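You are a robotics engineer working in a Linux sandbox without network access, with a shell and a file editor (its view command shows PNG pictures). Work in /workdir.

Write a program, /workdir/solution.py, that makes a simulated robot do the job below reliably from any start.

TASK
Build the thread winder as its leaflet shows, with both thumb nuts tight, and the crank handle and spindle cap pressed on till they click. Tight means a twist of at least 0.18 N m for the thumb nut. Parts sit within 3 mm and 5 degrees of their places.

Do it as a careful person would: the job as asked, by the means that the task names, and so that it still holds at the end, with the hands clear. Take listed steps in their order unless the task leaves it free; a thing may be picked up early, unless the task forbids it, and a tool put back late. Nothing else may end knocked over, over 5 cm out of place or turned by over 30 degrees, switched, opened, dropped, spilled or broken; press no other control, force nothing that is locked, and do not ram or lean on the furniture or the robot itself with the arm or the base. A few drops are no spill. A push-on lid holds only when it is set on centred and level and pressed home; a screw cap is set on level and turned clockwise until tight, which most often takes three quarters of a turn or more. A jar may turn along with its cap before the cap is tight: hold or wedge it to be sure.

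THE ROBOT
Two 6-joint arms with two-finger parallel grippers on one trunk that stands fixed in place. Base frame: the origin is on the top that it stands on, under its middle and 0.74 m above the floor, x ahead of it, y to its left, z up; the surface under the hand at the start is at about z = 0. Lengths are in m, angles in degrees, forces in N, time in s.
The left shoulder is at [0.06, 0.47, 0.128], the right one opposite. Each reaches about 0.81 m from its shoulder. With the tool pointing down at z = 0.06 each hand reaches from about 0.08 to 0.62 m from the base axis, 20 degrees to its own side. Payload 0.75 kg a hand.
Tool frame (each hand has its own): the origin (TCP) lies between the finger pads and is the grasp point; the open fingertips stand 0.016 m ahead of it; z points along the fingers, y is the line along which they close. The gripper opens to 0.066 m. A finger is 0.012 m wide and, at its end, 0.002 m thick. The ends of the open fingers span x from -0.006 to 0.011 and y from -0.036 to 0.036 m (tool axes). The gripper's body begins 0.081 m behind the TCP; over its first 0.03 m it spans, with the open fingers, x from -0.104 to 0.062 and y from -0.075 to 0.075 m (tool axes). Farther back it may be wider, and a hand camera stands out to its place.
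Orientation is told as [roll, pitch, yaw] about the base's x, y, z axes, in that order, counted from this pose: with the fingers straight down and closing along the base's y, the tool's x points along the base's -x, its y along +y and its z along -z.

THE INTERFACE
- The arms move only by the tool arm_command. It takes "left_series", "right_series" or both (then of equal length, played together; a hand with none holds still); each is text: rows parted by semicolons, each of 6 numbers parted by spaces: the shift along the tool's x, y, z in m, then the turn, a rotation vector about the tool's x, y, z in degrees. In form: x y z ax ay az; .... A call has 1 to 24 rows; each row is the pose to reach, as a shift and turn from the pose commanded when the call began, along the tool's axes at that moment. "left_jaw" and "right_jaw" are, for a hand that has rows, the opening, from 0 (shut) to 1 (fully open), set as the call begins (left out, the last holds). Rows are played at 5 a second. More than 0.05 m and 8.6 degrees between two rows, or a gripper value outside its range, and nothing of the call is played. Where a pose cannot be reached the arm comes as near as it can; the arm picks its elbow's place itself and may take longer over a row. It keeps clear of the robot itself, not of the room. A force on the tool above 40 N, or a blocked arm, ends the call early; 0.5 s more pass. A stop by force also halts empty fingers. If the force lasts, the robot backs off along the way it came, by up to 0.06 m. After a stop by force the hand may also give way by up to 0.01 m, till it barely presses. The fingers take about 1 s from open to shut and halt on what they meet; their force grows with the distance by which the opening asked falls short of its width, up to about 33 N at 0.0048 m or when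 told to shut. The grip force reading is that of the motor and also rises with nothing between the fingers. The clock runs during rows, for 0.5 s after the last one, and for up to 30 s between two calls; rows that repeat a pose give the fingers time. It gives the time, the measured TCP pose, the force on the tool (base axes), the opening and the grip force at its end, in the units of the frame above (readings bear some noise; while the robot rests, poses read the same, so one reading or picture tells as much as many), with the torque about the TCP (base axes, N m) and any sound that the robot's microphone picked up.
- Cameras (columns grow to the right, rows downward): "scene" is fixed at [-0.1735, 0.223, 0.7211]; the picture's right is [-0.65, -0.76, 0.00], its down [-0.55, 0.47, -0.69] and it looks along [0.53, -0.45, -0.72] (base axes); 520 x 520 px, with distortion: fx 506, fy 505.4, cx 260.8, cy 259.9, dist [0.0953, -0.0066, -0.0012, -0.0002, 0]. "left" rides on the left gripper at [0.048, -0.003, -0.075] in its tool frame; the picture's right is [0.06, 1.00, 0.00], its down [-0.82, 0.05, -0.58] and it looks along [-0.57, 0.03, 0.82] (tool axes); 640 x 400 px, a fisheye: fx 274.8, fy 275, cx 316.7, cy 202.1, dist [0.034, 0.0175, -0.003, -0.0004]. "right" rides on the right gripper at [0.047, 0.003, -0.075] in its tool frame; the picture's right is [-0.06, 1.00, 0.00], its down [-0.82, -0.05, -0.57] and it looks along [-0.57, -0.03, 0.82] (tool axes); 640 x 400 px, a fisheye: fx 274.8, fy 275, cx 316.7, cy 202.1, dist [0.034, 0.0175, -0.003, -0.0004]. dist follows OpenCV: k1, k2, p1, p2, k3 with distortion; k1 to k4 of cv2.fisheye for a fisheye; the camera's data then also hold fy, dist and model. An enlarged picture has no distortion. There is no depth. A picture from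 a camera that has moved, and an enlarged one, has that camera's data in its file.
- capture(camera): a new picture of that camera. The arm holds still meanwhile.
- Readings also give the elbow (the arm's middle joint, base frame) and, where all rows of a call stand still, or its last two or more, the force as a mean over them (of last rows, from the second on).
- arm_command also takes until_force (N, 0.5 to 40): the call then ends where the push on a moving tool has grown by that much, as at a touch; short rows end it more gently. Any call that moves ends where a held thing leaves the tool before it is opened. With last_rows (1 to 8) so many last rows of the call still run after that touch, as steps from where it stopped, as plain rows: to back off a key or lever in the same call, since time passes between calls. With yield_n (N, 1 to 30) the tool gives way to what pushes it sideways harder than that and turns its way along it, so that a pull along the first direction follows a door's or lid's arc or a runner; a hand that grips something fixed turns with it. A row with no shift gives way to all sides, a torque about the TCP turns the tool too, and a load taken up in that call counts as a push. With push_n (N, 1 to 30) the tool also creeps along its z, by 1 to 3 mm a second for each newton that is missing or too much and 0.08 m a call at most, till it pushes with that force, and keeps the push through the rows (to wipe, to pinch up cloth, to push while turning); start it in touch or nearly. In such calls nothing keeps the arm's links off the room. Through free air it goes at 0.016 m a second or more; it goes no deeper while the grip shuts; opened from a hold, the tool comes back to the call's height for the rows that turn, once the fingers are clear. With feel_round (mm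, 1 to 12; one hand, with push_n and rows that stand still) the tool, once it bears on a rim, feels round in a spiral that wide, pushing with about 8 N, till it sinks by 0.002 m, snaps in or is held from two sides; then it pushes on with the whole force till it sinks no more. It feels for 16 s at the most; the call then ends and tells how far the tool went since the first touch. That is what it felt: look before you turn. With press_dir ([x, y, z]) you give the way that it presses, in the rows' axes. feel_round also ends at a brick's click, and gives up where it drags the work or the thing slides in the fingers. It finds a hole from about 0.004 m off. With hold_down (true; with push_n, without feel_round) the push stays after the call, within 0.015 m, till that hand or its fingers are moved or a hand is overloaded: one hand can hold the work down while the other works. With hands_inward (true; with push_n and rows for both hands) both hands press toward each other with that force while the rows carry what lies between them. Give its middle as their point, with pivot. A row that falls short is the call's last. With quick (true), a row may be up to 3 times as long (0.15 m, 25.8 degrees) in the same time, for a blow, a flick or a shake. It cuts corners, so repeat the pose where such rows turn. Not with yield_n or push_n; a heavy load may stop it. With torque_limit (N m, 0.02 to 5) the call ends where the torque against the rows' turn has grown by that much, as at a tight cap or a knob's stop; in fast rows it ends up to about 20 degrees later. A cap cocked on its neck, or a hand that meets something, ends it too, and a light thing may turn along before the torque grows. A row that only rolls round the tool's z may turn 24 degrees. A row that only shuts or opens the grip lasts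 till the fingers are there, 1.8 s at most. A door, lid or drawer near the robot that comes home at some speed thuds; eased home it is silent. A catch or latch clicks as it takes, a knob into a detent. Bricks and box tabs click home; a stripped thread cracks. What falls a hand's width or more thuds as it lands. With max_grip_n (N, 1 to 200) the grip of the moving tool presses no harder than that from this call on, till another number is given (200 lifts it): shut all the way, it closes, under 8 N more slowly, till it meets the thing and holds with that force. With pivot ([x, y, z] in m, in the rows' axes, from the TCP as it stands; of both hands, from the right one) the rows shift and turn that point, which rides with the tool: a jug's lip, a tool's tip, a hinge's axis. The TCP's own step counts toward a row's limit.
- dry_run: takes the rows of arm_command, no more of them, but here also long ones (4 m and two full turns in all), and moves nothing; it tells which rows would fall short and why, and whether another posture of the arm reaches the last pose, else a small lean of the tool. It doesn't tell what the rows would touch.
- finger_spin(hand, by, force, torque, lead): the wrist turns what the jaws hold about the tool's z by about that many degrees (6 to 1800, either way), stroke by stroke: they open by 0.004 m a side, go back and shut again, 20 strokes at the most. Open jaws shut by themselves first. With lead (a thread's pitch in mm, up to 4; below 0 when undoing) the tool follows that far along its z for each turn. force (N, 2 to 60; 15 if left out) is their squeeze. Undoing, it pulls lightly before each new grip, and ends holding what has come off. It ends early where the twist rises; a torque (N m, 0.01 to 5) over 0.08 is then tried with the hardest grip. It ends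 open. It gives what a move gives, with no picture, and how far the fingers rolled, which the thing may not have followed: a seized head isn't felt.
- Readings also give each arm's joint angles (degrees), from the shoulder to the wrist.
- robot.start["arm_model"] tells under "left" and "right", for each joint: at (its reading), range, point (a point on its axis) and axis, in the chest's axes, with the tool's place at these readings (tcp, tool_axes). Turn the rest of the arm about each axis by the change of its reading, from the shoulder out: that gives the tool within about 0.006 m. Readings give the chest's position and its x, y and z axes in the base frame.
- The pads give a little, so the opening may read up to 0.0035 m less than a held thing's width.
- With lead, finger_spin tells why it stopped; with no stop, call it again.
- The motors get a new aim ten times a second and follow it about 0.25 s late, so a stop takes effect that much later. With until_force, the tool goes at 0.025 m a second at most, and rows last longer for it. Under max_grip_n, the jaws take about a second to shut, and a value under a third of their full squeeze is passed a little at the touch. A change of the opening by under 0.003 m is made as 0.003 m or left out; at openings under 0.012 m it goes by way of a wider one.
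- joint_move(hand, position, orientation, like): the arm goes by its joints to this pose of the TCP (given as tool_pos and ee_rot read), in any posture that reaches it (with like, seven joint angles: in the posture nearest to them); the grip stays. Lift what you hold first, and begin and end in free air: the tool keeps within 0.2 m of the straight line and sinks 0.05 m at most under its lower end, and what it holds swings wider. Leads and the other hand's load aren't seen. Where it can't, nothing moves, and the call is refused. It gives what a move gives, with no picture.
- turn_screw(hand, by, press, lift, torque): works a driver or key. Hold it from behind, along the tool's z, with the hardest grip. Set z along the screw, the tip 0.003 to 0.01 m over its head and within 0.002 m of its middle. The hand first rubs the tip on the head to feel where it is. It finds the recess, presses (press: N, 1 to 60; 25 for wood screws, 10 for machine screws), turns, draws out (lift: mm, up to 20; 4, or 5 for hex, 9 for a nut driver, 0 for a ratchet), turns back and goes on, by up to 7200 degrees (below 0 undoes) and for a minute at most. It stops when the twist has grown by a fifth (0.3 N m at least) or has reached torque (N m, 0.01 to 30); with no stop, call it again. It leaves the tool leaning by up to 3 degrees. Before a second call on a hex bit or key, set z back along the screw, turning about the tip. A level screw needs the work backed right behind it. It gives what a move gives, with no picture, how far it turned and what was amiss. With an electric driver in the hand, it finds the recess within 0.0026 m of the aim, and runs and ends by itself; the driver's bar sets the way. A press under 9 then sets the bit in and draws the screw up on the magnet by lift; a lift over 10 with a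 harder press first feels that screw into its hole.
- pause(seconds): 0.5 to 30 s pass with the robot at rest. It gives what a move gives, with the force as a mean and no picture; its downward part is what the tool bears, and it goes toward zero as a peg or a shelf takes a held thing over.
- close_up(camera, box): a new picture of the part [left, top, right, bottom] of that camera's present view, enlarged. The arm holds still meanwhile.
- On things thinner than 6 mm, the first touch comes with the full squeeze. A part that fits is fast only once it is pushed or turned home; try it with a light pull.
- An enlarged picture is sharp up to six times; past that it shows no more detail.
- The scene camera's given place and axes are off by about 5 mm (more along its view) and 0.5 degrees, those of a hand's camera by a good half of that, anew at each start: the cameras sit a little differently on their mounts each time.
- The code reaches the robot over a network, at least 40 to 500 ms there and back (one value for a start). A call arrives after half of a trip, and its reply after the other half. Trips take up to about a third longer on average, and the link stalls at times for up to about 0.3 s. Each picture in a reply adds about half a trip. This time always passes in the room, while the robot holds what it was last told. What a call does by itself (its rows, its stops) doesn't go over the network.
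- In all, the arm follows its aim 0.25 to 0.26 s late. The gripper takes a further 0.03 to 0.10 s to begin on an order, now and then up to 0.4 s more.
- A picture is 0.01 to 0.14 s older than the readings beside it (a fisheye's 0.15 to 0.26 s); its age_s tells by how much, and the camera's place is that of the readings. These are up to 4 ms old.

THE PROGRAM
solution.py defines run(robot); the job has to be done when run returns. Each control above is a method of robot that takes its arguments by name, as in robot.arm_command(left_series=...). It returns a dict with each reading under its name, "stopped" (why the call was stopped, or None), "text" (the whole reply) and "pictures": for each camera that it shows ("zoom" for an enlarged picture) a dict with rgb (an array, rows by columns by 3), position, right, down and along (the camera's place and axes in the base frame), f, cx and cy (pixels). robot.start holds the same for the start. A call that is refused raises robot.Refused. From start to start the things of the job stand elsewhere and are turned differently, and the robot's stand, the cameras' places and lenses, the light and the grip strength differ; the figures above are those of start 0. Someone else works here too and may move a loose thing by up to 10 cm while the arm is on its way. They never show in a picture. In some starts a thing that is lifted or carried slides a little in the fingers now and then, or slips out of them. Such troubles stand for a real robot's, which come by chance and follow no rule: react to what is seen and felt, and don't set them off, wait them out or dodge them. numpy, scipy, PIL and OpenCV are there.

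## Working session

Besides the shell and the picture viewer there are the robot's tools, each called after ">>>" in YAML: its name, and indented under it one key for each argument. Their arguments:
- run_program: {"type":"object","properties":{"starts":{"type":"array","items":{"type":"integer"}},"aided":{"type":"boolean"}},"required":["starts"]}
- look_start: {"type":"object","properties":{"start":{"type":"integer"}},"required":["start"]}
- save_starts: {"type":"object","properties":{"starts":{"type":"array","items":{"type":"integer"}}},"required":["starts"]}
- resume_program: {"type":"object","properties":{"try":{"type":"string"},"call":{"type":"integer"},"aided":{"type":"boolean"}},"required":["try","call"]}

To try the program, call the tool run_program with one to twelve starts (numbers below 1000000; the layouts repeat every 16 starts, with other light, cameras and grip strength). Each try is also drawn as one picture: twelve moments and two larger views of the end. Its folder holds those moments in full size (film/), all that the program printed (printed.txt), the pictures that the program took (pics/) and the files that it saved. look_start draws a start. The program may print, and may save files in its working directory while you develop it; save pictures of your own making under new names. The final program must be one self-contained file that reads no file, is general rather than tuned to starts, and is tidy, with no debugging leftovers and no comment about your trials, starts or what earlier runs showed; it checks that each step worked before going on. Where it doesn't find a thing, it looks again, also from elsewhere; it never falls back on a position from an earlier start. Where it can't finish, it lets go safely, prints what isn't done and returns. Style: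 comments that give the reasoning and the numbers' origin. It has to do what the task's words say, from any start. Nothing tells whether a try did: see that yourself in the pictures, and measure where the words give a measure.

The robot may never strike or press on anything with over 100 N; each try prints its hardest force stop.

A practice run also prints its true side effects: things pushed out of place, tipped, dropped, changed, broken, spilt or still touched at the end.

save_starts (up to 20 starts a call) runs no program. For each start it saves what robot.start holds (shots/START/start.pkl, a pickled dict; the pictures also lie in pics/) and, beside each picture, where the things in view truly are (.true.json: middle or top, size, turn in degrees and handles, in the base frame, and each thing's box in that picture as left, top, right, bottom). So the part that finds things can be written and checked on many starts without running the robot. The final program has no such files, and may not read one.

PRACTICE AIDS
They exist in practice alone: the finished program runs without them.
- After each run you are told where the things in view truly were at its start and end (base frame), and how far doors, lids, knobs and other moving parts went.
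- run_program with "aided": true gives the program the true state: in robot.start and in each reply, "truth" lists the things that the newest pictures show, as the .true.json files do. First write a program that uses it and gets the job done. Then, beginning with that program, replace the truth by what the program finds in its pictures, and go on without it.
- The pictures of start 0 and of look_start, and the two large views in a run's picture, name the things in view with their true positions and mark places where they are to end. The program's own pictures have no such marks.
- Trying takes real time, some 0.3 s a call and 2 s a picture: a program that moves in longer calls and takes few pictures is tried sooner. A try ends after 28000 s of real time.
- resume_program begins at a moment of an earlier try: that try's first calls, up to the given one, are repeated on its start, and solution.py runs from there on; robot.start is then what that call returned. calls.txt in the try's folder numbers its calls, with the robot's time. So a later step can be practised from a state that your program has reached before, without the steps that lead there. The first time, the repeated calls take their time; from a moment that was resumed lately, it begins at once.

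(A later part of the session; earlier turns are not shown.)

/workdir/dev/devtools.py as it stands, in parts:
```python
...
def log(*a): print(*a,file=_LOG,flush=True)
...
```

```bash
cd /workdir; cat > show.sh <<'E'
#!/bin/bash
# show.sh dir : the main events of a log
grep -E "^===|TROUBLE|TRUE MOVE|placed|tight|pressed|JUDGE|Error|stopped|PLAYSTOP|choose" $1/log.txt | sed 's/grip,pitch,turn,end,src,dst//; s/  */ /g; s/ cpu / c/' | cut -c1-${2:-130}
E
./show.sh runs/040_start64 | grep -v choose | awk '{printf "%s%s", (/^===/?"\n":" |"), $0}'; echo; ./show.sh runs/040_start65 | grep -v choose | awk '{printf "%s%s", (/^===/?"\n":" |"), $0}'
```

```text
=== step 0 red gear call 42 t 56.8 c14 | TROUBLE red gear the red gear is not where it should be call 48 | placed red gear height 0.9
=== step 1 green gear call 103 t 182.7 c34 | TROUBLE green gear the fingers do not get at the green gear call 113 | placed green gear height 0.6
=== step 2 white gear call 170 t 318.9 c68 | placed white gear height 1.0
=== step 3 sleeve call 197 t 359.6 c72 | placed sleeve height 0.5
=== step 4 sleeve call 243 t 424.2 c78 | placed sleeve height 0.7
=== step 5 bridge call 282 t 480.3 c85 | placed bridge height 0.0
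=== step 6 thumb nut call 310 t 522.3 c88 | placed thumb nut height 6.6 | tight height 1.8
=== step 7 thumb nut call 506 t 894.5 c94 | placed thumb nut height 7.6 | tight height 1.6
=== step 8 core call 741 t 1348.2 c101 | TRUE MOVE thumb nut [ 235. -279. 47.] -> [273. -88. 47.] call 742 | TRUE MOVE thumb nut [273. -88. 47.] -> [ 235. -279. 47.] call 742 | TRUE MOVE thumb nut [ 235. -279. 47.] -> [273. -88. 47.] call 743 | TRUE MOVE thumb nut [273. -88. 47.] -> [ 235. -279. 47.] call 743 | TRUE MOVE thumb nut [ 235. -279. 47.] -> [273. -88. 47.] call 744 | TRUE MOVE thumb nut [273. -88. 47.] -> [ 235. -279. 47.] call 744 | TRUE MOVE thumb nut [ 235. -279. 47.] -> [273. -88. 47.] call 745 | TRUE MOVE thumb nut [273. -88. 47.] -> [ 235. -279. 47.] call 745 | TRUE MOVE thumb nut [ 235. -279. 47.] -> [273. -88. 47.] call 746 | TRUE MOVE thumb nut [273. -88. 47.] -> [ 235. -279. 47.] call 746 | TRUE MOVE thumb nut [ 235. -279. 47.] -> [273. -88. 47.] call 747 | TRUE MOVE thumb nut [273. -88. 47.] -> [ 235. -279. 47.] call 747 | TRUE MOVE thumb nut [ 235. -279. 47.] -> [273. -88. 47.] call 748 | TRUE MOVE thumb nut [273. -88. 47.] -> [ 235. -279. 47.] call 748 | TRUE MOVE thumb nut [ 235. -279. 47.] -> [273. -88. 47.] call 749 | TRUE MOVE thumb nut [273. -88. 47.] -> [ 235. -279. 47.] call 749 | TRUE MOVE thumb nut [ 235. -279. 47.] -> [273. -88. 47.] call 750 | TRUE MOVE thumb nut [273. -88. 47.] -> [ 235. -279. 47.] call 750 | TRUE MOVE thumb nut [ 235. -279. 47.] -> [273. -88. 47.] call 751 | TRUE MOVE thumb nut [273. -88. 47.] -> [ 235. -279. 47.] call 751 | TRUE MOVE thumb nut [ 235. -279. 47.] -> [273. -88. 47.] call 752 | TRUE MOVE thumb nut [273. -88. 47.] -> [ 235. -279. 47.] call 752 | TRUE MOVE thumb nut [ 235. -279. 47.] -> [273. -88. 47.] call 753 | TRUE MOVE thumb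 nut [273. -88. 47.] -> [ 235. -279. 47.] call 753 | TRUE MOVE thumb nut [ 235. -279. 47.] -> [273. -88. 47.] call 754 | TRUE MOVE thumb nut [273. -88. 47.] -> [ 235. -279. 47.] call 754 | TRUE MOVE thumb nut [ 235. -279. 47.] -> [273. -88. 47.] call 755 | TRUE MOVE thumb nut [273. -88. 47.] -> [ 235. -279. 47.] call 755 | TRUE MOVE thumb nut [ 235. -279. 47.] -> [273. -88. 47.] call 756 | TRUE MOVE thumb nut [273. -88. 47.] -> [ 235. -279. 47.] call 756 | TRUE MOVE thumb nut [ 235. -279. 47.] -> [273. -88. 47.] call 757 | TRUE MOVE thumb nut [273. -88. 47.] -> [ 235. -279. 47.] call 757 | TRUE MOVE thumb nut [ 235. -279. 47.] -> [273. -88. 47.] call 758 | TRUE MOVE thumb nut [273. -88. 47.] -> [ 235. -279. 47.] call 758 | TRUE MOVE thumb nut [ 235. -279. 47.] -> [273. -88. 47.] call 759 | TRUE MOVE thumb nut [273. -88. 47.] -> [ 235. -279. 47.] call 759 | TRUE MOVE thumb nut [ 235. -279. 47.] -> [273. -88. 47.] call 760 | TRUE MOVE thumb nut [273. -88. 47.] -> [ 235. -279. 47.] call 760 | TRUE MOVE thumb nut [ 235. -279. 47.] -> [273. -88. 47.] call 761 | TRUE MOVE thumb nut [273. -88. 47.] -> [ 235. -279. 47.] call 761 | TRUE MOVE thumb nut [ 235. -279. 47.] -> [273. -88. 47.] call 762 | TRUE MOVE thumb nut [273. -88. 47.] -> [ 235. -279. 47.] call 762 | TRUE MOVE thumb nut [ 235. -279. 47.] -> [273. -88. 47.] call 763 | TRUE MOVE thumb nut [273. -88. 47.] -> [ 235. -279. 47.] call 763 | TRUE MOVE thumb nut [ 235. -279. 47.] -> [273. -88. 47.] call 764 | TRUE MOVE thumb nut [273. -88. 47.] -> [ 235. -279. 47.] call 764 | TRUE MOVE thumb nut [ 235. -279. 47.] -> [273. -88. 47.] call 765 | TRUE MOVE thumb nut [273. -88. 47.] -> [ 235. -279. 47.] call 765 | TRUE MOVE thumb nut [ 235. -279. 47.] -> [273. -88. 47.] call 766 | TRUE MOVE thumb nut [273. -88. 47.] -> [ 235. -279.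 47.] call 766 | TRUE MOVE thumb nut [ 235. -279. 47.] -> [273. -88. 47.] call 767 | TRUE MOVE thumb nut [273. -88. 47.] -> [ 235. -279. 47.] call 767 | TRUE MOVE thumb nut [ 235. -279. 47.] -> [273. -88. 47.] call 768 | TRUE MOVE thumb nut [273. -88. 47.] -> [ 235. -279. 47.] call 768 | TRUE MOVE thumb nut [ 235. -279. 47.] -> [273. -88. 47.] call 769 | TRUE MOVE thumb nut [273. -88. 47.] -> [ 235. -279. 47.] call 769 | TRUE MOVE thumb nut [ 235. -279. 47.] -> [273. -88. 47.] call 770 | TRUE MOVE thumb nut [273. -88. 47.] -> [ 235. -279. 47.] call 770 | TRUE MOVE thumb nut [ 235. -279. 47.] -> [273. -88. 47.] call 771 | TRUE MOVE thumb nut [273. -88. 47.] -> [ 235. -279. 47.] call 771 | TRUE MOVE thumb nut [ 235. -279. 47.] -> [273. -88. 47.] call 772 | TRUE MOVE thumb nut [273. -88. 47.] -> [ 235. -279. 47.] call 772 | TRUE MOVE thumb nut [ 235. -279. 47.] -> [273. -88. 47.] call 773 | TRUE MOVE thumb nut [273. -88. 47.] -> [ 235. -279. 47.] call 773 | TRUE MOVE thumb nut [ 235. -279. 47.] -> [273. -88. 47.] call 774 | TRUE MOVE thumb nut [273. -88. 47.] -> [ 235. -279. 47.] call 774 | TRUE MOVE thumb nut [ 235. -279. 47.] -> [273. -88. 47.] call 775 | TRUE MOVE thumb nut [273. -88. 47.] -> [ 235. -279. 47.] call 775 | TRUE MOVE thumb nut [ 235. -279. 47.] -> [273. -88. 47.] call 776 | TRUE MOVE thumb nut [273. -88. 47.] -> [ 235. -279. 47.] call 776 | TRUE MOVE thumb nut [ 235. -279. 47.] -> [273. -88. 47.] call 777 | TRUE MOVE thumb nut [273. -88. 47.] -> [ 235. -279. 47.] call 777 | TRUE MOVE thumb nut [ 235. -279. 47.] -> [273. -88. 47.] call 778 | TRUE MOVE thumb nut [273. -88. 47.] -> [ 235. -279. 47.] call 778 | TRUE MOVE thumb nut [ 235. -279. 47.] -> [273. -88. 47.] call 779 | TRUE MOVE thumb nut [273. -88. 47.] -> [ 235. -279. 47.] call 779 | TRUE MOVE thumb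 nut [ 235. -279. 47.] -> [273. -88. 47.] call 780 | TRUE MOVE thumb nut [273. -88. 47.] -> [ 235. -279. 47.] call 780 | TRUE MOVE thumb nut [ 235. -279. 47.] -> [273. -88. 47.] call 781 | TRUE MOVE thumb nut [273. -88. 47.] -> [ 235. -279. 47.] call 781 | TRUE MOVE thumb nut [ 235. -279. 47.] -> [273. -88. 47.] call 782 | TRUE MOVE thumb nut [273. -88. 47.] -> [ 235. -279. 47.] call 782 | placed core height 0.3
=== step 9 crank call 782 t 1403.2 c105 | TRUE MOVE thumb nut [ 235. -279. 47.] -> [273. -88. 47.] call 783 | TRUE MOVE thumb nut [273. -88. 47.] -> [ 235. -279. 47.] call 783 | TRUE MOVE thumb nut [ 235. -279. 47.] -> [273. -88. 47.] call 784 | TRUE MOVE thumb nut [273. -88. 47.] -> [ 235. -279. 47.] call 784 | TRUE MOVE thumb nut [ 235. -279. 47.] -> [273. -88. 47.] call 785 | TRUE MOVE thumb nut [273. -88. 47.] -> [ 235. -279. 47.] call 785 | TRUE MOVE thumb nut [ 235. -279. 47.] -> [273. -88. 47.] call 786 | TRUE MOVE thumb nut [273. -88. 47.] -> [ 235. -279. 47.] call 786 | TRUE MOVE thumb nut [ 235. -279. 47.] -> [273. -88. 47.] call 787 | TRUE MOVE thumb nut [273. -88. 47.] -> [ 235. -279. 47.] call 787 | TRUE MOVE thumb nut [ 235. -279. 47.] -> [273. -88. 47.] call 788 | TRUE MOVE thumb nut [273. -88. 47.] -> [ 235. -279. 47.] call 788 | TRUE MOVE thumb nut [ 235. -279. 47.] -> [273. -88. 47.] call 789 | TRUE MOVE thumb nut [273. -88. 47.] -> [ 235. -279. 47.] call 789 | TRUE MOVE thumb nut [ 235. -279. 47.] -> [273. -88. 47.] call 790 | TRUE MOVE thumb nut [273. -88. 47.] -> [ 235. -279. 47.] call 790 | TRUE MOVE thumb nut [ 235. -279. 47.] -> [273. -88. 47.] call 791 | TRUE MOVE thumb nut [273. -88. 47.] -> [ 235. -279. 47.] call 791 | TRUE MOVE thumb nut [ 235. -279. 47.] -> [273. -88. 47.] call 792 | TRUE MOVE thumb nut [273. -88. 47.] -> [ 235. -279.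 47.] call 792 | TRUE MOVE thumb nut [ 235. -279. 47.] -> [273. -88. 47.] call 793 | TRUE MOVE thumb nut [273. -88. 47.] -> [ 235. -279. 47.] call 793 | TRUE MOVE thumb nut [ 235. -279. 47.] -> [273. -88. 47.] call 794 | TRUE MOVE thumb nut [273. -88. 47.] -> [ 235. -279. 47.] call 794 | TRUE MOVE thumb nut [ 235. -279. 47.] -> [273. -88. 47.] call 795 | TRUE MOVE thumb nut [273. -88. 47.] -> [ 235. -279. 47.] call 795 | TRUE MOVE thumb nut [ 235. -279. 47.] -> [273. -88. 47.] call 796 | TRUE MOVE thumb nut [273. -88. 47.] -> [ 235. -279. 47.] call 796 | TRUE MOVE thumb nut [ 235. -279. 47.] -> [273. -88. 47.] call 797 | TRUE MOVE thumb nut [273. -88. 47.] -> [ 235. -279. 47.] call 797 | TRUE MOVE thumb nut [ 235. -279. 47.] -> [273. -88. 47.] call 798 | TRUE MOVE thumb nut [273. -88. 47.] -> [ 235. -279. 47.] call 798 | TRUE MOVE thumb nut [ 235. -279. 47.] -> [273. -88. 47.] call 799 | TRUE MOVE thumb nut [273. -88. 47.] -> [ 235. -279. 47.] call 799 | TRUE MOVE thumb nut [ 235. -279. 47.] -> [273. -88. 47.] call 800 | TRUE MOVE thumb nut [273. -88. 47.] -> [ 235. -279. 47.] call 800 | TRUE MOVE thumb nut [ 235. -279. 47.] -> [273. -88. 47.] call 801 | TRUE MOVE thumb nut [273. -88. 47.] -> [ 235. -279. 47.] call 801 | TRUE MOVE thumb nut [ 235. -279. 47.] -> [273. -88. 47.] call 802 | TRUE MOVE thumb nut [273. -88. 47.] -> [ 235. -279. 47.] call 802 | TRUE MOVE thumb nut [ 235. -279. 47.] -> [273. -88. 47.] call 803 | TRUE MOVE thumb nut [273. -88. 47.] -> [ 235. -279. 47.] call 803 | TRUE MOVE thumb nut [ 235. -279. 47.] -> [273. -88. 47.] call 804 | TRUE MOVE thumb nut [273. -88. 47.] -> [ 235. -279. 47.] call 804 | TRUE MOVE thumb nut [ 235. -279. 47.] -> [273. -88. 47.] call 805 | TRUE MOVE thumb nut [273. -88. 47.] -> [ 235. -279. 47.] call 805 | TRUE MOVE thumb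 nut [ 235. -279. 47.] -> [273. -88. 47.] call 806 | TRUE MOVE thumb nut [273. -88. 47.] -> [ 235. -279. 47.] call 806 | TRUE MOVE thumb nut [ 235. -279. 47.] -> [273. -88. 47.] call 807 | TRUE MOVE thumb nut [273. -88. 47.] -> [ 235. -279. 47.] call 807 | TRUE MOVE thumb nut [ 235. -279. 47.] -> [273. -88. 47.] call 808 | TRUE MOVE thumb nut [273. -88. 47.] -> [ 235. -279. 47.] call 808 | TRUE MOVE thumb nut [ 235. -279. 47.] -> [273. -88. 47.] call 809 | TRUE MOVE thumb nut [273. -88. 47.] -> [ 235. -279. 47.] call 809 | TRUE MOVE thumb nut [ 235. -279. 47.] -> [273. -88. 47.] call 810 | TRUE MOVE thumb nut [273. -88. 47.] -> [ 235. -279. 47.] call 810 | placed crank height 0.9 | TRUE MOVE thumb nut [ 235. -279. 47.] -> [273. -88. 47.] call 811 | TRUE MOVE thumb nut [273. -88. 47.] -> [ 235. -279. 47.] call 811 | TRUE MOVE thumb nut [ 235. -279. 47.] -> [273. -88. 47.] call 812 | TRUE MOVE thumb nut [273. -88. 47.] -> [ 235. -279. 47.] call 812 | TRUE MOVE thumb nut [ 235. -279. 47.] -> [273. -88. 47.] call 813 | TRUE MOVE thumb nut [273. -88. 47.] -> [ 235. -279. 47.] call 813 | TRUE MOVE thumb nut [ 235. -279. 47.] -> [273. -88. 47.] call 814 | TRUE MOVE thumb nut [273. -88. 47.] -> [ 235. -279. 47.] call 814 | TRUE MOVE thumb nut [ 235. -279. 47.] -> [273. -88. 47.] call 815 | TRUE MOVE thumb nut [273. -88. 47.] -> [ 235. -279. 47.] call 815 | TRUE MOVE thumb nut [ 235. -279. 47.] -> [273. -88. 47.] call 816 | TRUE MOVE thumb nut [273. -88. 47.] -> [ 235. -279. 47.] call 816 | TRUE MOVE thumb nut [ 235. -279. 47.] -> [273. -88. 47.] call 817 | TRUE MOVE thumb nut [273. -88. 47.] -> [ 235. -279. 47.] call 817 | TRUE MOVE thumb nut [ 235. -279. 47.] -> [273. -88. 47.] call 818 | TRUE MOVE thumb nut [273. -88. 47.] -> [ 235. -279. 47.] call 818 | TRUE MOVE thumb nut [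 235. -279. 47.] -> [273. -88. 47.] call 819 | TRUE MOVE thumb nut [273. -88. 47.] -> [ 235. -279. 47.] call 819 | TRUE MOVE thumb nut [ 235. -279. 47.] -> [273. -88. 47.] call 820 | TRUE MOVE thumb nut [273. -88. 47.] -> [ 235. -279. 47.] call 820 | pressed height -0.6
=== step 10 cap call 820 t 1459.7 c109 | TRUE MOVE thumb nut [ 235. -279. 47.] -> [273. -88. 47.] call 821 | TRUE MOVE thumb nut [273. -88. 47.] -> [ 235. -279. 47.] call 821 | TRUE MOVE thumb nut [ 235. -279. 47.] -> [273. -88. 47.] call 822 | TRUE MOVE thumb nut [273. -88. 47.] -> [ 235. -279. 47.] call 822 | TRUE MOVE thumb nut [ 235. -279. 47.] -> [273. -88. 47.] call 823 | TRUE MOVE thumb nut [273. -88. 47.] -> [ 235. -279. 47.] call 823 | TRUE MOVE thumb nut [ 235. -279. 47.] -> [273. -88. 47.] call 824 | TRUE MOVE thumb nut [273. -88. 47.] -> [ 235. -279. 47.] call 824 | TRUE MOVE thumb nut [ 235. -279. 47.] -> [273. -88. 47.] call 825 | TRUE MOVE thumb nut [273. -88. 47.] -> [ 235. -279. 47.] call 825 | TRUE MOVE thumb nut [ 235. -279. 47.] -> [273. -88. 47.] call 826 | TRUE MOVE thumb nut [273. -88. 47.] -> [ 235. -279. 47.] call 826 | TRUE MOVE thumb nut [ 235. -279. 47.] -> [273. -88. 47.] call 827 | TRUE MOVE thumb nut [273. -88. 47.] -> [ 235. -279. 47.] call 827 | TRUE MOVE thumb nut [ 235. -279. 47.] -> [273. -88. 47.] call 828 | TRUE MOVE thumb nut [273. -88. 47.] -> [ 235. -279. 47.] call 828 | TRUE MOVE thumb nut [ 235. -279. 47.] -> [273. -88. 47.] call 829 | TRUE MOVE thumb nut [273. -88. 47.] -> [ 235. -279. 47.] call 829 | TRUE MOVE thumb nut [ 235. -279. 47.] -> [273. -88. 47.] call 830 | TRUE MOVE thumb nut [273. -88. 47.] -> [ 235. -279. 47.] call 830 | TRUE MOVE thumb nut [ 235. -279. 47.] -> [273. -88. 47.] call 831 | TRUE MOVE thumb nut [273. -88. 47.] -> [ 235. -279. 47.] call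 831 | TRUE MOVE thumb nut [ 235. -279. 47.] -> [273. -88. 47.] call 832 | TRUE MOVE thumb nut [273. -88. 47.] -> [ 235. -279. 47.] call 832 | TROUBLE cap the fingers do not get at the cap call 832 | TRUE MOVE thumb nut [ 235. -279. 47.] -> [273. -88. 47.] call 833 | TRUE MOVE thumb nut [273. -88. 47.] -> [ 235. -279. 47.] call 833 | TRUE MOVE thumb nut [ 235. -279. 47.] -> [273. -88. 47.] call 834 | TRUE MOVE thumb nut [273. -88. 47.] -> [ 235. -279. 47.] call 834 | TRUE MOVE thumb nut [ 235. -279. 47.] -> [273. -88. 47.] call 835 | TRUE MOVE thumb nut [273. -88. 47.] -> [ 235. -279. 47.] call 835 | TRUE MOVE thumb nut [ 235. -279. 47.] -> [273. -88. 47.] call 836 | TRUE MOVE thumb nut [273. -88. 47.] -> [ 235. -279. 47.] call 836 | TRUE MOVE thumb nut [ 235. -279. 47.] -> [273. -88. 47.] call 837 | TRUE MOVE thumb nut [273. -88. 47.] -> [ 235. -279. 47.] call 837 | TRUE MOVE thumb nut [ 235. -279. 47.] -> [273. -88. 47.] call 838 | TRUE MOVE thumb nut [273. -88. 47.] -> [ 235. -279. 47.] call 838 | TRUE MOVE thumb nut [ 235. -279. 47.] -> [273. -88. 47.] call 839 | TRUE MOVE thumb nut [273. -88. 47.] -> [ 235. -279. 47.] call 839 | TRUE MOVE thumb nut [ 235. -279. 47.] -> [273. -88. 47.] call 840 | TRUE MOVE thumb nut [273. -88. 47.] -> [ 235. -279. 47.] call 840 | TRUE MOVE thumb nut [ 235. -279. 47.] -> [273. -88. 47.] call 841 | TRUE MOVE thumb nut [273. -88. 47.] -> [ 235. -279. 47.] call 841 | TRUE MOVE thumb nut [ 235. -279. 47.] -> [273. -88. 47.] call 842 | TRUE MOVE thumb nut [273. -88. 47.] -> [ 235. -279. 47.] call 842 | TRUE MOVE thumb nut [ 235. -279. 47.] -> [273. -88. 47.] call 843 | TRUE MOVE thumb nut [273. -88. 47.] -> [ 235. -279. 47.] call 843 | TRUE MOVE thumb nut [ 235. -279. 47.] -> [273. -88. 47.] call 844 | TRUE MOVE thumb nut [273. -88. 47.] ->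 [ 235. -279. 47.] call 844 | TRUE MOVE thumb nut [ 235. -279. 47.] -> [273. -88. 47.] call 845 | TRUE MOVE thumb nut [273. -88. 47.] -> [ 235. -279. 47.] call 845 | TRUE MOVE thumb nut [ 235. -279. 47.] -> [273. -88. 47.] call 846 | TRUE MOVE thumb nut [273. -88. 47.] -> [ 235. -279. 47.] call 846 | TRUE MOVE thumb nut [ 235. -279. 47.] -> [273. -88. 47.] call 847 | TRUE MOVE thumb nut [273. -88. 47.] -> [ 235. -279. 47.] call 847 | TRUE MOVE thumb nut [ 235. -279. 47.] -> [273. -88. 47.] call 848 | TRUE MOVE thumb nut [273. -88. 47.] -> [ 235. -279. 47.] call 848 | TRUE MOVE thumb nut [ 235. -279. 47.] -> [273. -88. 47.] call 849 | TRUE MOVE thumb nut [273. -88. 47.] -> [ 235. -279. 47.] call 849 | TRUE MOVE thumb nut [ 235. -279. 47.] -> [273. -88. 47.] call 850 | TRUE MOVE thumb nut [273. -88. 47.] -> [ 235. -279. 47.] call 850 | TRUE MOVE thumb nut [ 235. -279. 47.] -> [273. -88. 47.] call 851 | TRUE MOVE thumb nut [273. -88. 47.] -> [ 235. -279. 47.] call 851 | TRUE MOVE thumb nut [ 235. -279. 47.] -> [273. -88. 47.] call 852 | TRUE MOVE thumb nut [273. -88. 47.] -> [ 235. -279. 47.] call 852 | TRUE MOVE thumb nut [ 235. -279. 47.] -> [273. -88. 47.] call 853 | TRUE MOVE thumb nut [273. -88. 47.] -> [ 235. -279. 47.] call 853 | TRUE MOVE thumb nut [ 235. -279. 47.] -> [273. -88. 47.] call 854 | TRUE MOVE thumb nut [273. -88. 47.] -> [ 235. -279. 47.] call 854 | TRUE MOVE thumb nut [ 235. -279. 47.] -> [273. -88. 47.] call 855 | TRUE MOVE thumb nut [273. -88. 47.] -> [ 235. -279. 47.] call 855 | TRUE MOVE thumb nut [ 235. -279. 47.] -> [273. -88. 47.] call 856 | TRUE MOVE thumb nut [273. -88. 47.] -> [ 235. -279. 47.] call 856 | TRUE MOVE thumb nut [ 235. -279. 47.] -> [273. -88. 47.] call 857 | TRUE MOVE thumb nut [273. -88. 47.] -> [ 235. -279. 47.] call 857 | TRUE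 MOVE thumb nut [ 235. -279. 47.] -> [273. -88. 47.] call 858 | TRUE MOVE thumb nut [273. -88. 47.] -> [ 235. -279. 47.] call 858 | TRUE MOVE thumb nut [ 235. -279. 47.] -> [273. -88. 47.] call 859 | TRUE MOVE thumb nut [273. -88. 47.] -> [ 235. -279. 47.] call 859 | TRUE MOVE thumb nut [ 235. -279. 47.] -> [273. -88. 47.] call 860 | TRUE MOVE thumb nut [273. -88. 47.] -> [ 235. -279. 47.] call 860 | TRUE MOVE thumb nut [ 235. -279. 47.] -> [273. -88. 47.] call 861 | TRUE MOVE thumb nut [273. -88. 47.] -> [ 235. -279. 47.] call 861 | TRUE MOVE thumb nut [ 235. -279. 47.] -> [273. -88. 47.] call 862 | TRUE MOVE thumb nut [273. -88. 47.] -> [ 235. -279. 47.] call 862 | TRUE MOVE thumb nut [ 235. -279. 47.] -> [273. -88. 47.] call 863 | TRUE MOVE thumb nut [273. -88. 47.] -> [ 235. -279. 47.] call 863 | TRUE MOVE thumb nut [ 235. -279. 47.] -> [273. -88. 47.] call 864 | TRUE MOVE thumb nut [273. -88. 47.] -> [ 235. -279. 47.] call 864 | TRUE MOVE thumb nut [ 235. -279. 47.] -> [273. -88. 47.] call 865 | TRUE MOVE thumb nut [273. -88. 47.] -> [ 235. -279. 47.] call 865 | TRUE MOVE thumb nut [ 235. -279. 47.] -> [273. -88. 47.] call 866 | TRUE MOVE thumb nut [273. -88. 47.] -> [ 235. -279. 47.] call 866 | TRUE MOVE thumb nut [ 235. -279. 47.] -> [273. -88. 47.] call 867 | TRUE MOVE thumb nut [273. -88. 47.] -> [ 235. -279. 47.] call 867 | TRUE MOVE thumb nut [ 235. -279. 47.] -> [273. -88. 47.] call 868 | TRUE MOVE thumb nut [273. -88. 47.] -> [ 235. -279. 47.] call 868 | TRUE MOVE thumb nut [ 235. -279. 47.] -> [273. -88. 47.] call 869 | TRUE MOVE thumb nut [273. -88. 47.] -> [ 235. -279. 47.] call 869 | TRUE MOVE thumb nut [ 235. -279. 47.] -> [273. -88. 47.] call 870 | TRUE MOVE thumb nut [273. -88. 47.] -> [ 235. -279. 47.] call 870 | TRUE MOVE thumb nut [ 235. -279. 47.]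 -> [273. -88. 47.] call 871 | TRUE MOVE thumb nut [273. -88. 47.] -> [ 235. -279. 47.] call 871 | TRUE MOVE thumb nut [ 235. -279. 47.] -> [273. -88. 47.] call 872 | TRUE MOVE thumb nut [273. -88. 47.] -> [ 235. -279. 47.] call 872 | TRUE MOVE thumb nut [ 235. -279. 47.] -> [273. -88. 47.] call 873 | TRUE MOVE thumb nut [273. -88. 47.] -> [ 235. -279. 47.] call 873 | TRUE MOVE thumb nut [ 235. -279. 47.] -> [273. -88. 47.] call 874 | TRUE MOVE thumb nut [273. -88. 47.] -> [ 235. -279. 47.] call 874 | TRUE MOVE thumb nut [ 235. -279. 47.] -> [273. -88. 47.] call 875 | TRUE MOVE thumb nut [273. -88. 47.] -> [ 235. -279. 47.] call 875 | TRUE MOVE thumb nut [ 235. -279. 47.] -> [273. -88. 47.] call 876 | TRUE MOVE thumb nut [273. -88. 47.] -> [ 235. -279. 47.] call 876 | TRUE MOVE thumb nut [ 235. -279. 47.] -> [273. -88. 47.] call 877 | TRUE MOVE thumb nut [273. -88. 47.] -> [ 235. -279. 47.] call 877 | TRUE MOVE thumb nut [ 235. -279. 47.] -> [273. -88. 47.] call 878 | TRUE MOVE thumb nut [273. -88. 47.] -> [ 235. -279. 47.] call 878 | TRUE MOVE thumb nut [ 235. -279. 47.] -> [273. -88. 47.] call 879 | TRUE MOVE thumb nut [273. -88. 47.] -> [ 235. -279. 47.] call 879 | TRUE MOVE thumb nut [ 235. -279. 47.] -> [273. -88. 47.] call 880 | TRUE MOVE thumb nut [273. -88. 47.] -> [ 235. -279. 47.] call 880 | TRUE MOVE thumb nut [ 235. -279. 47.] -> [273. -88. 47.] call 881 | TRUE MOVE thumb nut [273. -88. 47.] -> [ 235. -279. 47.] call 881 | TRUE MOVE thumb nut [ 235. -279. 47.] -> [273. -88. 47.] call 882 | TRUE MOVE thumb nut [273. -88. 47.] -> [ 235. -279. 47.] call 882 | TRUE MOVE thumb nut [ 235. -279. 47.] -> [273. -88. 47.] call 883 | TRUE MOVE thumb nut [273. -88. 47.] -> [ 235. -279. 47.] call 883 | TRUE MOVE thumb nut [ 235. -279. 47.] -> [273. -88. 47.] call 884 | TRUE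 MOVE thumb nut [273. -88. 47.] -> [ 235. -279. 47.] call 884 | TRUE MOVE thumb nut [ 235. -279. 47.] -> [273. -88. 47.] call 885 | TRUE MOVE thumb nut [273. -88. 47.] -> [ 235. -279. 47.] call 885 | TRUE MOVE thumb nut [ 235. -279. 47.] -> [273. -88. 47.] call 886 | TRUE MOVE thumb nut [273. -88. 47.] -> [ 235. -279. 47.] call 886 | TRUE MOVE thumb nut [ 235. -279. 47.] -> [273. -88. 47.] call 887 | TRUE MOVE thumb nut [273. -88. 47.] -> [ 235. -279. 47.] call 887 | TRUE MOVE thumb nut [ 235. -279. 47.] -> [273. -88. 47.] call 888 | TRUE MOVE thumb nut [273. -88. 47.] -> [ 235. -279. 47.] call 888 | TRUE MOVE thumb nut [ 235. -279. 47.] -> [273. -88. 47.] call 889 | TRUE MOVE thumb nut [273. -88. 47.] -> [ 235. -279. 47.] call 889 | TRUE MOVE thumb nut [ 235. -279. 47.] -> [273. -88. 47.] call 890 | TRUE MOVE thumb nut [273. -88. 47.] -> [ 235. -279. 47.] call 890 | TRUE MOVE thumb nut [ 235. -279. 47.] -> [273. -88. 47.] call 891 | TRUE MOVE thumb nut [273. -88. 47.] -> [ 235. -279. 47.] call 891 | TRUE MOVE thumb nut [ 235. -279. 47.] -> [273. -88. 47.] call 892 | TRUE MOVE thumb nut [273. -88. 47.] -> [ 235. -279. 47.] call 892 | placed cap height 3.7
< truncated lines 14-29 >
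...eve [ 236. -287. 24.] -> [222. -93. 24.] call 961 | TRUE MOVE sleeve [222. -93. 24.] -> [ 236. -287. 24.] call 961 | TRUE MOVE thumb nut [ 236. -287. 47.] -> [222. -93. 47.] call 961 | TRUE MOVE thumb nut [222. -93. 47.] -> [ 236. -287. 47.] call 961 | TRUE MOVE sleeve [ 236. -287. 24.] -> [222. -93. 24.] call 962 | TRUE MOVE sleeve [222. -93. 24.] -> [ 236. -287. 24.] call 962 | TRUE MOVE thumb nut [ 236. -287. 47.] -> [222. -93. 47.] call 962 | TRUE MOVE thumb nut [222. -93. 47.] -> [ 236. -287. 47.] call 962 | TRUE MOVE sleeve [ 236. -287. 24.] -> [222. -93. 24.] call 963 | TRUE MOVE sleeve [222. -93. 24.] -> [ 236. -287. 24.] call 963 | TRUE MOVE thumb nut [ 236. -287. 47.] -> [222. -93. 47.] call 963 | TRUE MOVE thumb nut [222. -93. 47.] -> [ 236. -287. 47.] call 963 | TRUE MOVE sleeve [ 236. -287. 24.] -> [222. -93. 24.] call 964 | TRUE MOVE sleeve [222. -93. 24.] -> [ 236. -287. 24.] call 964 | TRUE MOVE thumb nut [ 236. -287. 47.] -> [222. -93. 47.] call 964 | TRUE MOVE thumb nut [222. -93. 47.] -> [ 236. -287. 47.] call 964 | TRUE MOVE sleeve [ 236. -287. 24.] -> [222. -93. 24.] call 965 | TRUE MOVE sleeve [222. -93. 24.] -> [ 236. -287. 24.] call 965 | TRUE MOVE thumb nut [ 236. -287. 47.] -> [222. -93. 47.] call 965 | TRUE MOVE thumb nut [222. -93. 47.] -> [ 236. -287. 47.] call 965 | TRUE MOVE sleeve [ 236. -287. 24.] -> [222. -93. 24.] call 966 | TRUE MOVE sleeve [222. -93. 24.] -> [ 236. -287. 24.] call 966 | TRUE MOVE thumb nut [ 236. -287. 47.] -> [222. -93. 47.] call 966 | TRUE MOVE thumb nut [222. -93. 47.] -> [ 236. -287. 47.] call 966 | TRUE MOVE sleeve [ 236. -287. 24.] -> [222. -93. 24.] call 967 | TRUE MOVE sleeve [222. -93. 24.] -> [ 236. -287. 24.] call 967 | TRUE MOVE thumb nut [ 236. -287. 47.] -> [222. -93. 47.] call 967 | TRUE MOVE thumb nut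 [222. -93. 47.] -> [ 236. -287. 47.] call 967 | TRUE MOVE sleeve [ 236. -287. 24.] -> [222. -93. 24.] call 968 | TRUE MOVE sleeve [222. -93. 24.] -> [ 236. -287. 24.] call 968 | TRUE MOVE thumb nut [ 236. -287. 47.] -> [222. -93. 47.] call 968 | TRUE MOVE thumb nut [222. -93. 47.] -> [ 236. -287. 47.] call 968 | TRUE MOVE sleeve [ 236. -287. 24.] -> [222. -93. 24.] call 969 | TRUE MOVE sleeve [222. -93. 24.] -> [ 236. -287. 24.] call 969 | TRUE MOVE thumb nut [ 236. -287. 47.] -> [222. -93. 47.] call 969 | TRUE MOVE thumb nut [222. -93. 47.] -> [ 236. -287. 47.] call 969 | TRUE MOVE sleeve [ 236. -287. 24.] -> [222. -93. 24.] call 970 | TRUE MOVE sleeve [222. -93. 24.] -> [ 236. -287. 24.] call 970 | TRUE MOVE thumb nut [ 236. -287. 47.] -> [222. -93. 47.] call 970 | TRUE MOVE thumb nut [222. -93. 47.] -> [ 236. -287. 47.] call 970 | TRUE MOVE sleeve [ 236. -287. 24.] -> [222. -93. 24.] call 971 | TRUE MOVE sleeve [222. -93. 24.] -> [ 236. -287. 24.] call 971 | TRUE MOVE thumb nut [ 236. -287. 47.] -> [222. -93. 47.] call 971 | TRUE MOVE thumb nut [222. -93. 47.] -> [ 236. -287. 47.] call 971 | TRUE MOVE sleeve [ 236. -287. 24.] -> [222. -93. 24.] call 972 | TRUE MOVE sleeve [222. -93. 24.] -> [ 236. -287. 24.] call 972 | TRUE MOVE thumb nut [ 236. -287. 47.] -> [222. -93. 47.] call 972 | TRUE MOVE thumb nut [222. -93. 47.] -> [ 236. -287. 47.] call 972 | TRUE MOVE sleeve [ 236. -287. 24.] -> [222. -93. 24.] call 973 | TRUE MOVE sleeve [222. -93. 24.] -> [ 236. -287. 24.] call 973 | TRUE MOVE thumb nut [ 236. -287. 47.] -> [222. -93. 47.] call 973 | TRUE MOVE thumb nut [222. -93. 47.] -> [ 236. -287. 47.] call 973 | TRUE MOVE sleeve [ 236. -287. 24.] -> [222. -93. 24.] call 974 | TRUE MOVE sleeve [222. -93. 24.] -> [ 236. -287. 24.] call 974 | TRUE MOVE thumb nut [ 236.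 -287. 47.] -> [222. -93. 47.] call 974 | TRUE MOVE thumb nut [222. -93. 47.] -> [ 236. -287. 47.] call 974 | TRUE MOVE sleeve [ 236. -287. 24.] -> [222. -93. 24.] call 975 | TRUE MOVE sleeve [222. -93. 24.] -> [ 236. -287. 24.] call 975 | TRUE MOVE thumb nut [ 236. -287. 47.] -> [222. -93. 47.] call 975 | TRUE MOVE thumb nut [222. -93. 47.] -> [ 236. -287. 47.] call 975 | TRUE MOVE sleeve [ 236. -287. 24.] -> [222. -93. 24.] call 976 | TRUE MOVE sleeve [222. -93. 24.] -> [ 236. -287. 24.] call 976 | TRUE MOVE thumb nut [ 236. -287. 47.] -> [222. -93. 47.] call 976 | TRUE MOVE thumb nut [222. -93. 47.] -> [ 236. -287. 47.] call 976 | TRUE MOVE sleeve [ 236. -287. 24.] -> [222. -93. 24.] call 977 | TRUE MOVE sleeve [222. -93. 24.] -> [ 236. -287. 24.] call 977 | TRUE MOVE thumb nut [ 236. -287. 47.] -> [222. -93. 47.] call 977 | TRUE MOVE thumb nut [222. -93. 47.] -> [ 236. -287. 47.] call 977 | TRUE MOVE sleeve [ 236. -287. 24.] -> [222. -93. 24.] call 978 | TRUE MOVE sleeve [222. -93. 24.] -> [ 236. -287. 24.] call 978 | TRUE MOVE thumb nut [ 236. -287. 47.] -> [222. -93. 47.] call 978 | TRUE MOVE thumb nut [222. -93. 47.] -> [ 236. -287. 47.] call 978 | TRUE MOVE sleeve [ 236. -287. 24.] -> [222. -93. 24.] call 979 | TRUE MOVE sleeve [222. -93. 24.] -> [ 236. -287. 24.] call 979 | TRUE MOVE thumb nut [ 236. -287. 47.] -> [222. -93. 47.] call 979 | TRUE MOVE thumb nut [222. -93. 47.] -> [ 236. -287. 47.] call 979 | TRUE MOVE sleeve [ 236. -287. 24.] -> [222. -93. 24.] call 980 | TRUE MOVE sleeve [222. -93. 24.] -> [ 236. -287. 24.] call 980 | TRUE MOVE thumb nut [ 236. -287. 47.] -> [222. -93. 47.] call 980 | TRUE MOVE thumb nut [222. -93. 47.] -> [ 236. -287. 47.] call 980 | TRUE MOVE sleeve [ 236. -287. 24.] -> [222. -93. 24.] call 981 | TRUE MOVE sleeve [222. -93. 24.]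 -> [ 236. -287. 24.] call 981 | TRUE MOVE thumb nut [ 236. -287. 47.] -> [222. -93. 47.] call 981 | TRUE MOVE thumb nut [222. -93. 47.] -> [ 236. -287. 47.] call 981 | TRUE MOVE sleeve [ 236. -287. 24.] -> [222. -93. 24.] call 982 | TRUE MOVE sleeve [222. -93. 24.] -> [ 236. -287. 24.] call 982 | TRUE MOVE thumb nut [ 236. -287. 47.] -> [222. -93. 47.] call 982 | TRUE MOVE thumb nut [222. -93. 47.] -> [ 236. -287. 47.] call 982 | TRUE MOVE sleeve [ 236. -287. 24.] -> [222. -93. 24.] call 983 | TRUE MOVE sleeve [222. -93. 24.] -> [ 236. -287. 24.] call 983 | TRUE MOVE thumb nut [ 236. -287. 47.] -> [222. -93. 47.] call 983 | TRUE MOVE thumb nut [222. -93. 47.] -> [ 236. -287. 47.] call 983 | TRUE MOVE sleeve [ 236. -287. 24.] -> [222. -93. 24.] call 984 | TRUE MOVE sleeve [222. -93. 24.] -> [ 236. -287. 24.] call 984 | TRUE MOVE thumb nut [ 236. -287. 47.] -> [222. -93. 47.] call 984 | TRUE MOVE thumb nut [222. -93. 47.] -> [ 236. -287. 47.] call 984 | TRUE MOVE sleeve [ 236. -287. 24.] -> [222. -93. 24.] call 985 | TRUE MOVE sleeve [222. -93. 24.] -> [ 236. -287. 24.] call 985 | TRUE MOVE thumb nut [ 236. -287. 47.] -> [222. -93. 47.] call 985 | TRUE MOVE thumb nut [222. -93. 47.] -> [ 236. -287. 47.] call 985 | TRUE MOVE sleeve [ 236. -287. 24.] -> [222. -93. 24.] call 986 | TRUE MOVE sleeve [222. -93. 24.] -> [ 236. -287. 24.] call 986 | TRUE MOVE thumb nut [ 236. -287. 47.] -> [222. -93. 47.] call 986 | TRUE MOVE thumb nut [222. -93. 47.] -> [ 236. -287. 47.] call 986 | TRUE MOVE sleeve [ 236. -287. 24.] -> [222. -93. 24.] call 987 | TRUE MOVE sleeve [222. -93. 24.] -> [ 236. -287. 24.] call 987 | TRUE MOVE thumb nut [ 236. -287. 47.] -> [222. -93. 47.] call 987 | TRUE MOVE thumb nut [222. -93. 47.] -> [ 236. -287. 47.] call 987 | TRUE MOVE sleeve [ 236. -287. 24.] ->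 [222. -93. 24.] call 988 | TRUE MOVE sleeve [222. -93. 24.] -> [ 236. -287. 24.] call 988 | TRUE MOVE thumb nut [ 236. -287. 47.] -> [222. -93. 47.] call 988 | TRUE MOVE thumb nut [222. -93. 47.] -> [ 236. -287. 47.] call 988 | TROUBLE tension disc the base is not where it should be call 988 | TRUE MOVE sleeve [ 236. -287. 24.] -> [222. -93. 24.] call 989 | TRUE MOVE sleeve [222. -93. 24.] -> [ 236. -287. 24.] call 989 | TRUE MOVE thumb nut [ 236. -287. 47.] -> [222. -93. 47.] call 989 | TRUE MOVE thumb nut [222. -93. 47.] -> [ 236. -287. 47.] call 989 | TRUE MOVE sleeve [ 236. -287. 24.] -> [222. -93. 24.] call 990 | TRUE MOVE sleeve [222. -93. 24.] -> [ 236. -287. 24.] call 990 | TRUE MOVE thumb nut [ 236. -287. 47.] -> [222. -93. 47.] call 990 | TRUE MOVE thumb nut [222. -93. 47.] -> [ 236. -287. 47.] call 990 | TRUE MOVE sleeve [ 236. -287. 24.] -> [222. -93. 24.] call 991 | TRUE MOVE sleeve [222. -93. 24.] -> [ 236. -287. 24.] call 991 | TRUE MOVE thumb nut [ 236. -287. 47.] -> [222. -93. 47.] call 991 | TRUE MOVE thumb nut [222. -93. 47.] -> [ 236. -287. 47.] call 991 |JUDGE cap [-0.2 -0.7 2.2] yaw 0; tension disc [ 0. 0.3 -9. ] yaw 0; thread guide [115.6 124.5 -16. ] yaw 26; spool [187.6 55.5 -16
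```

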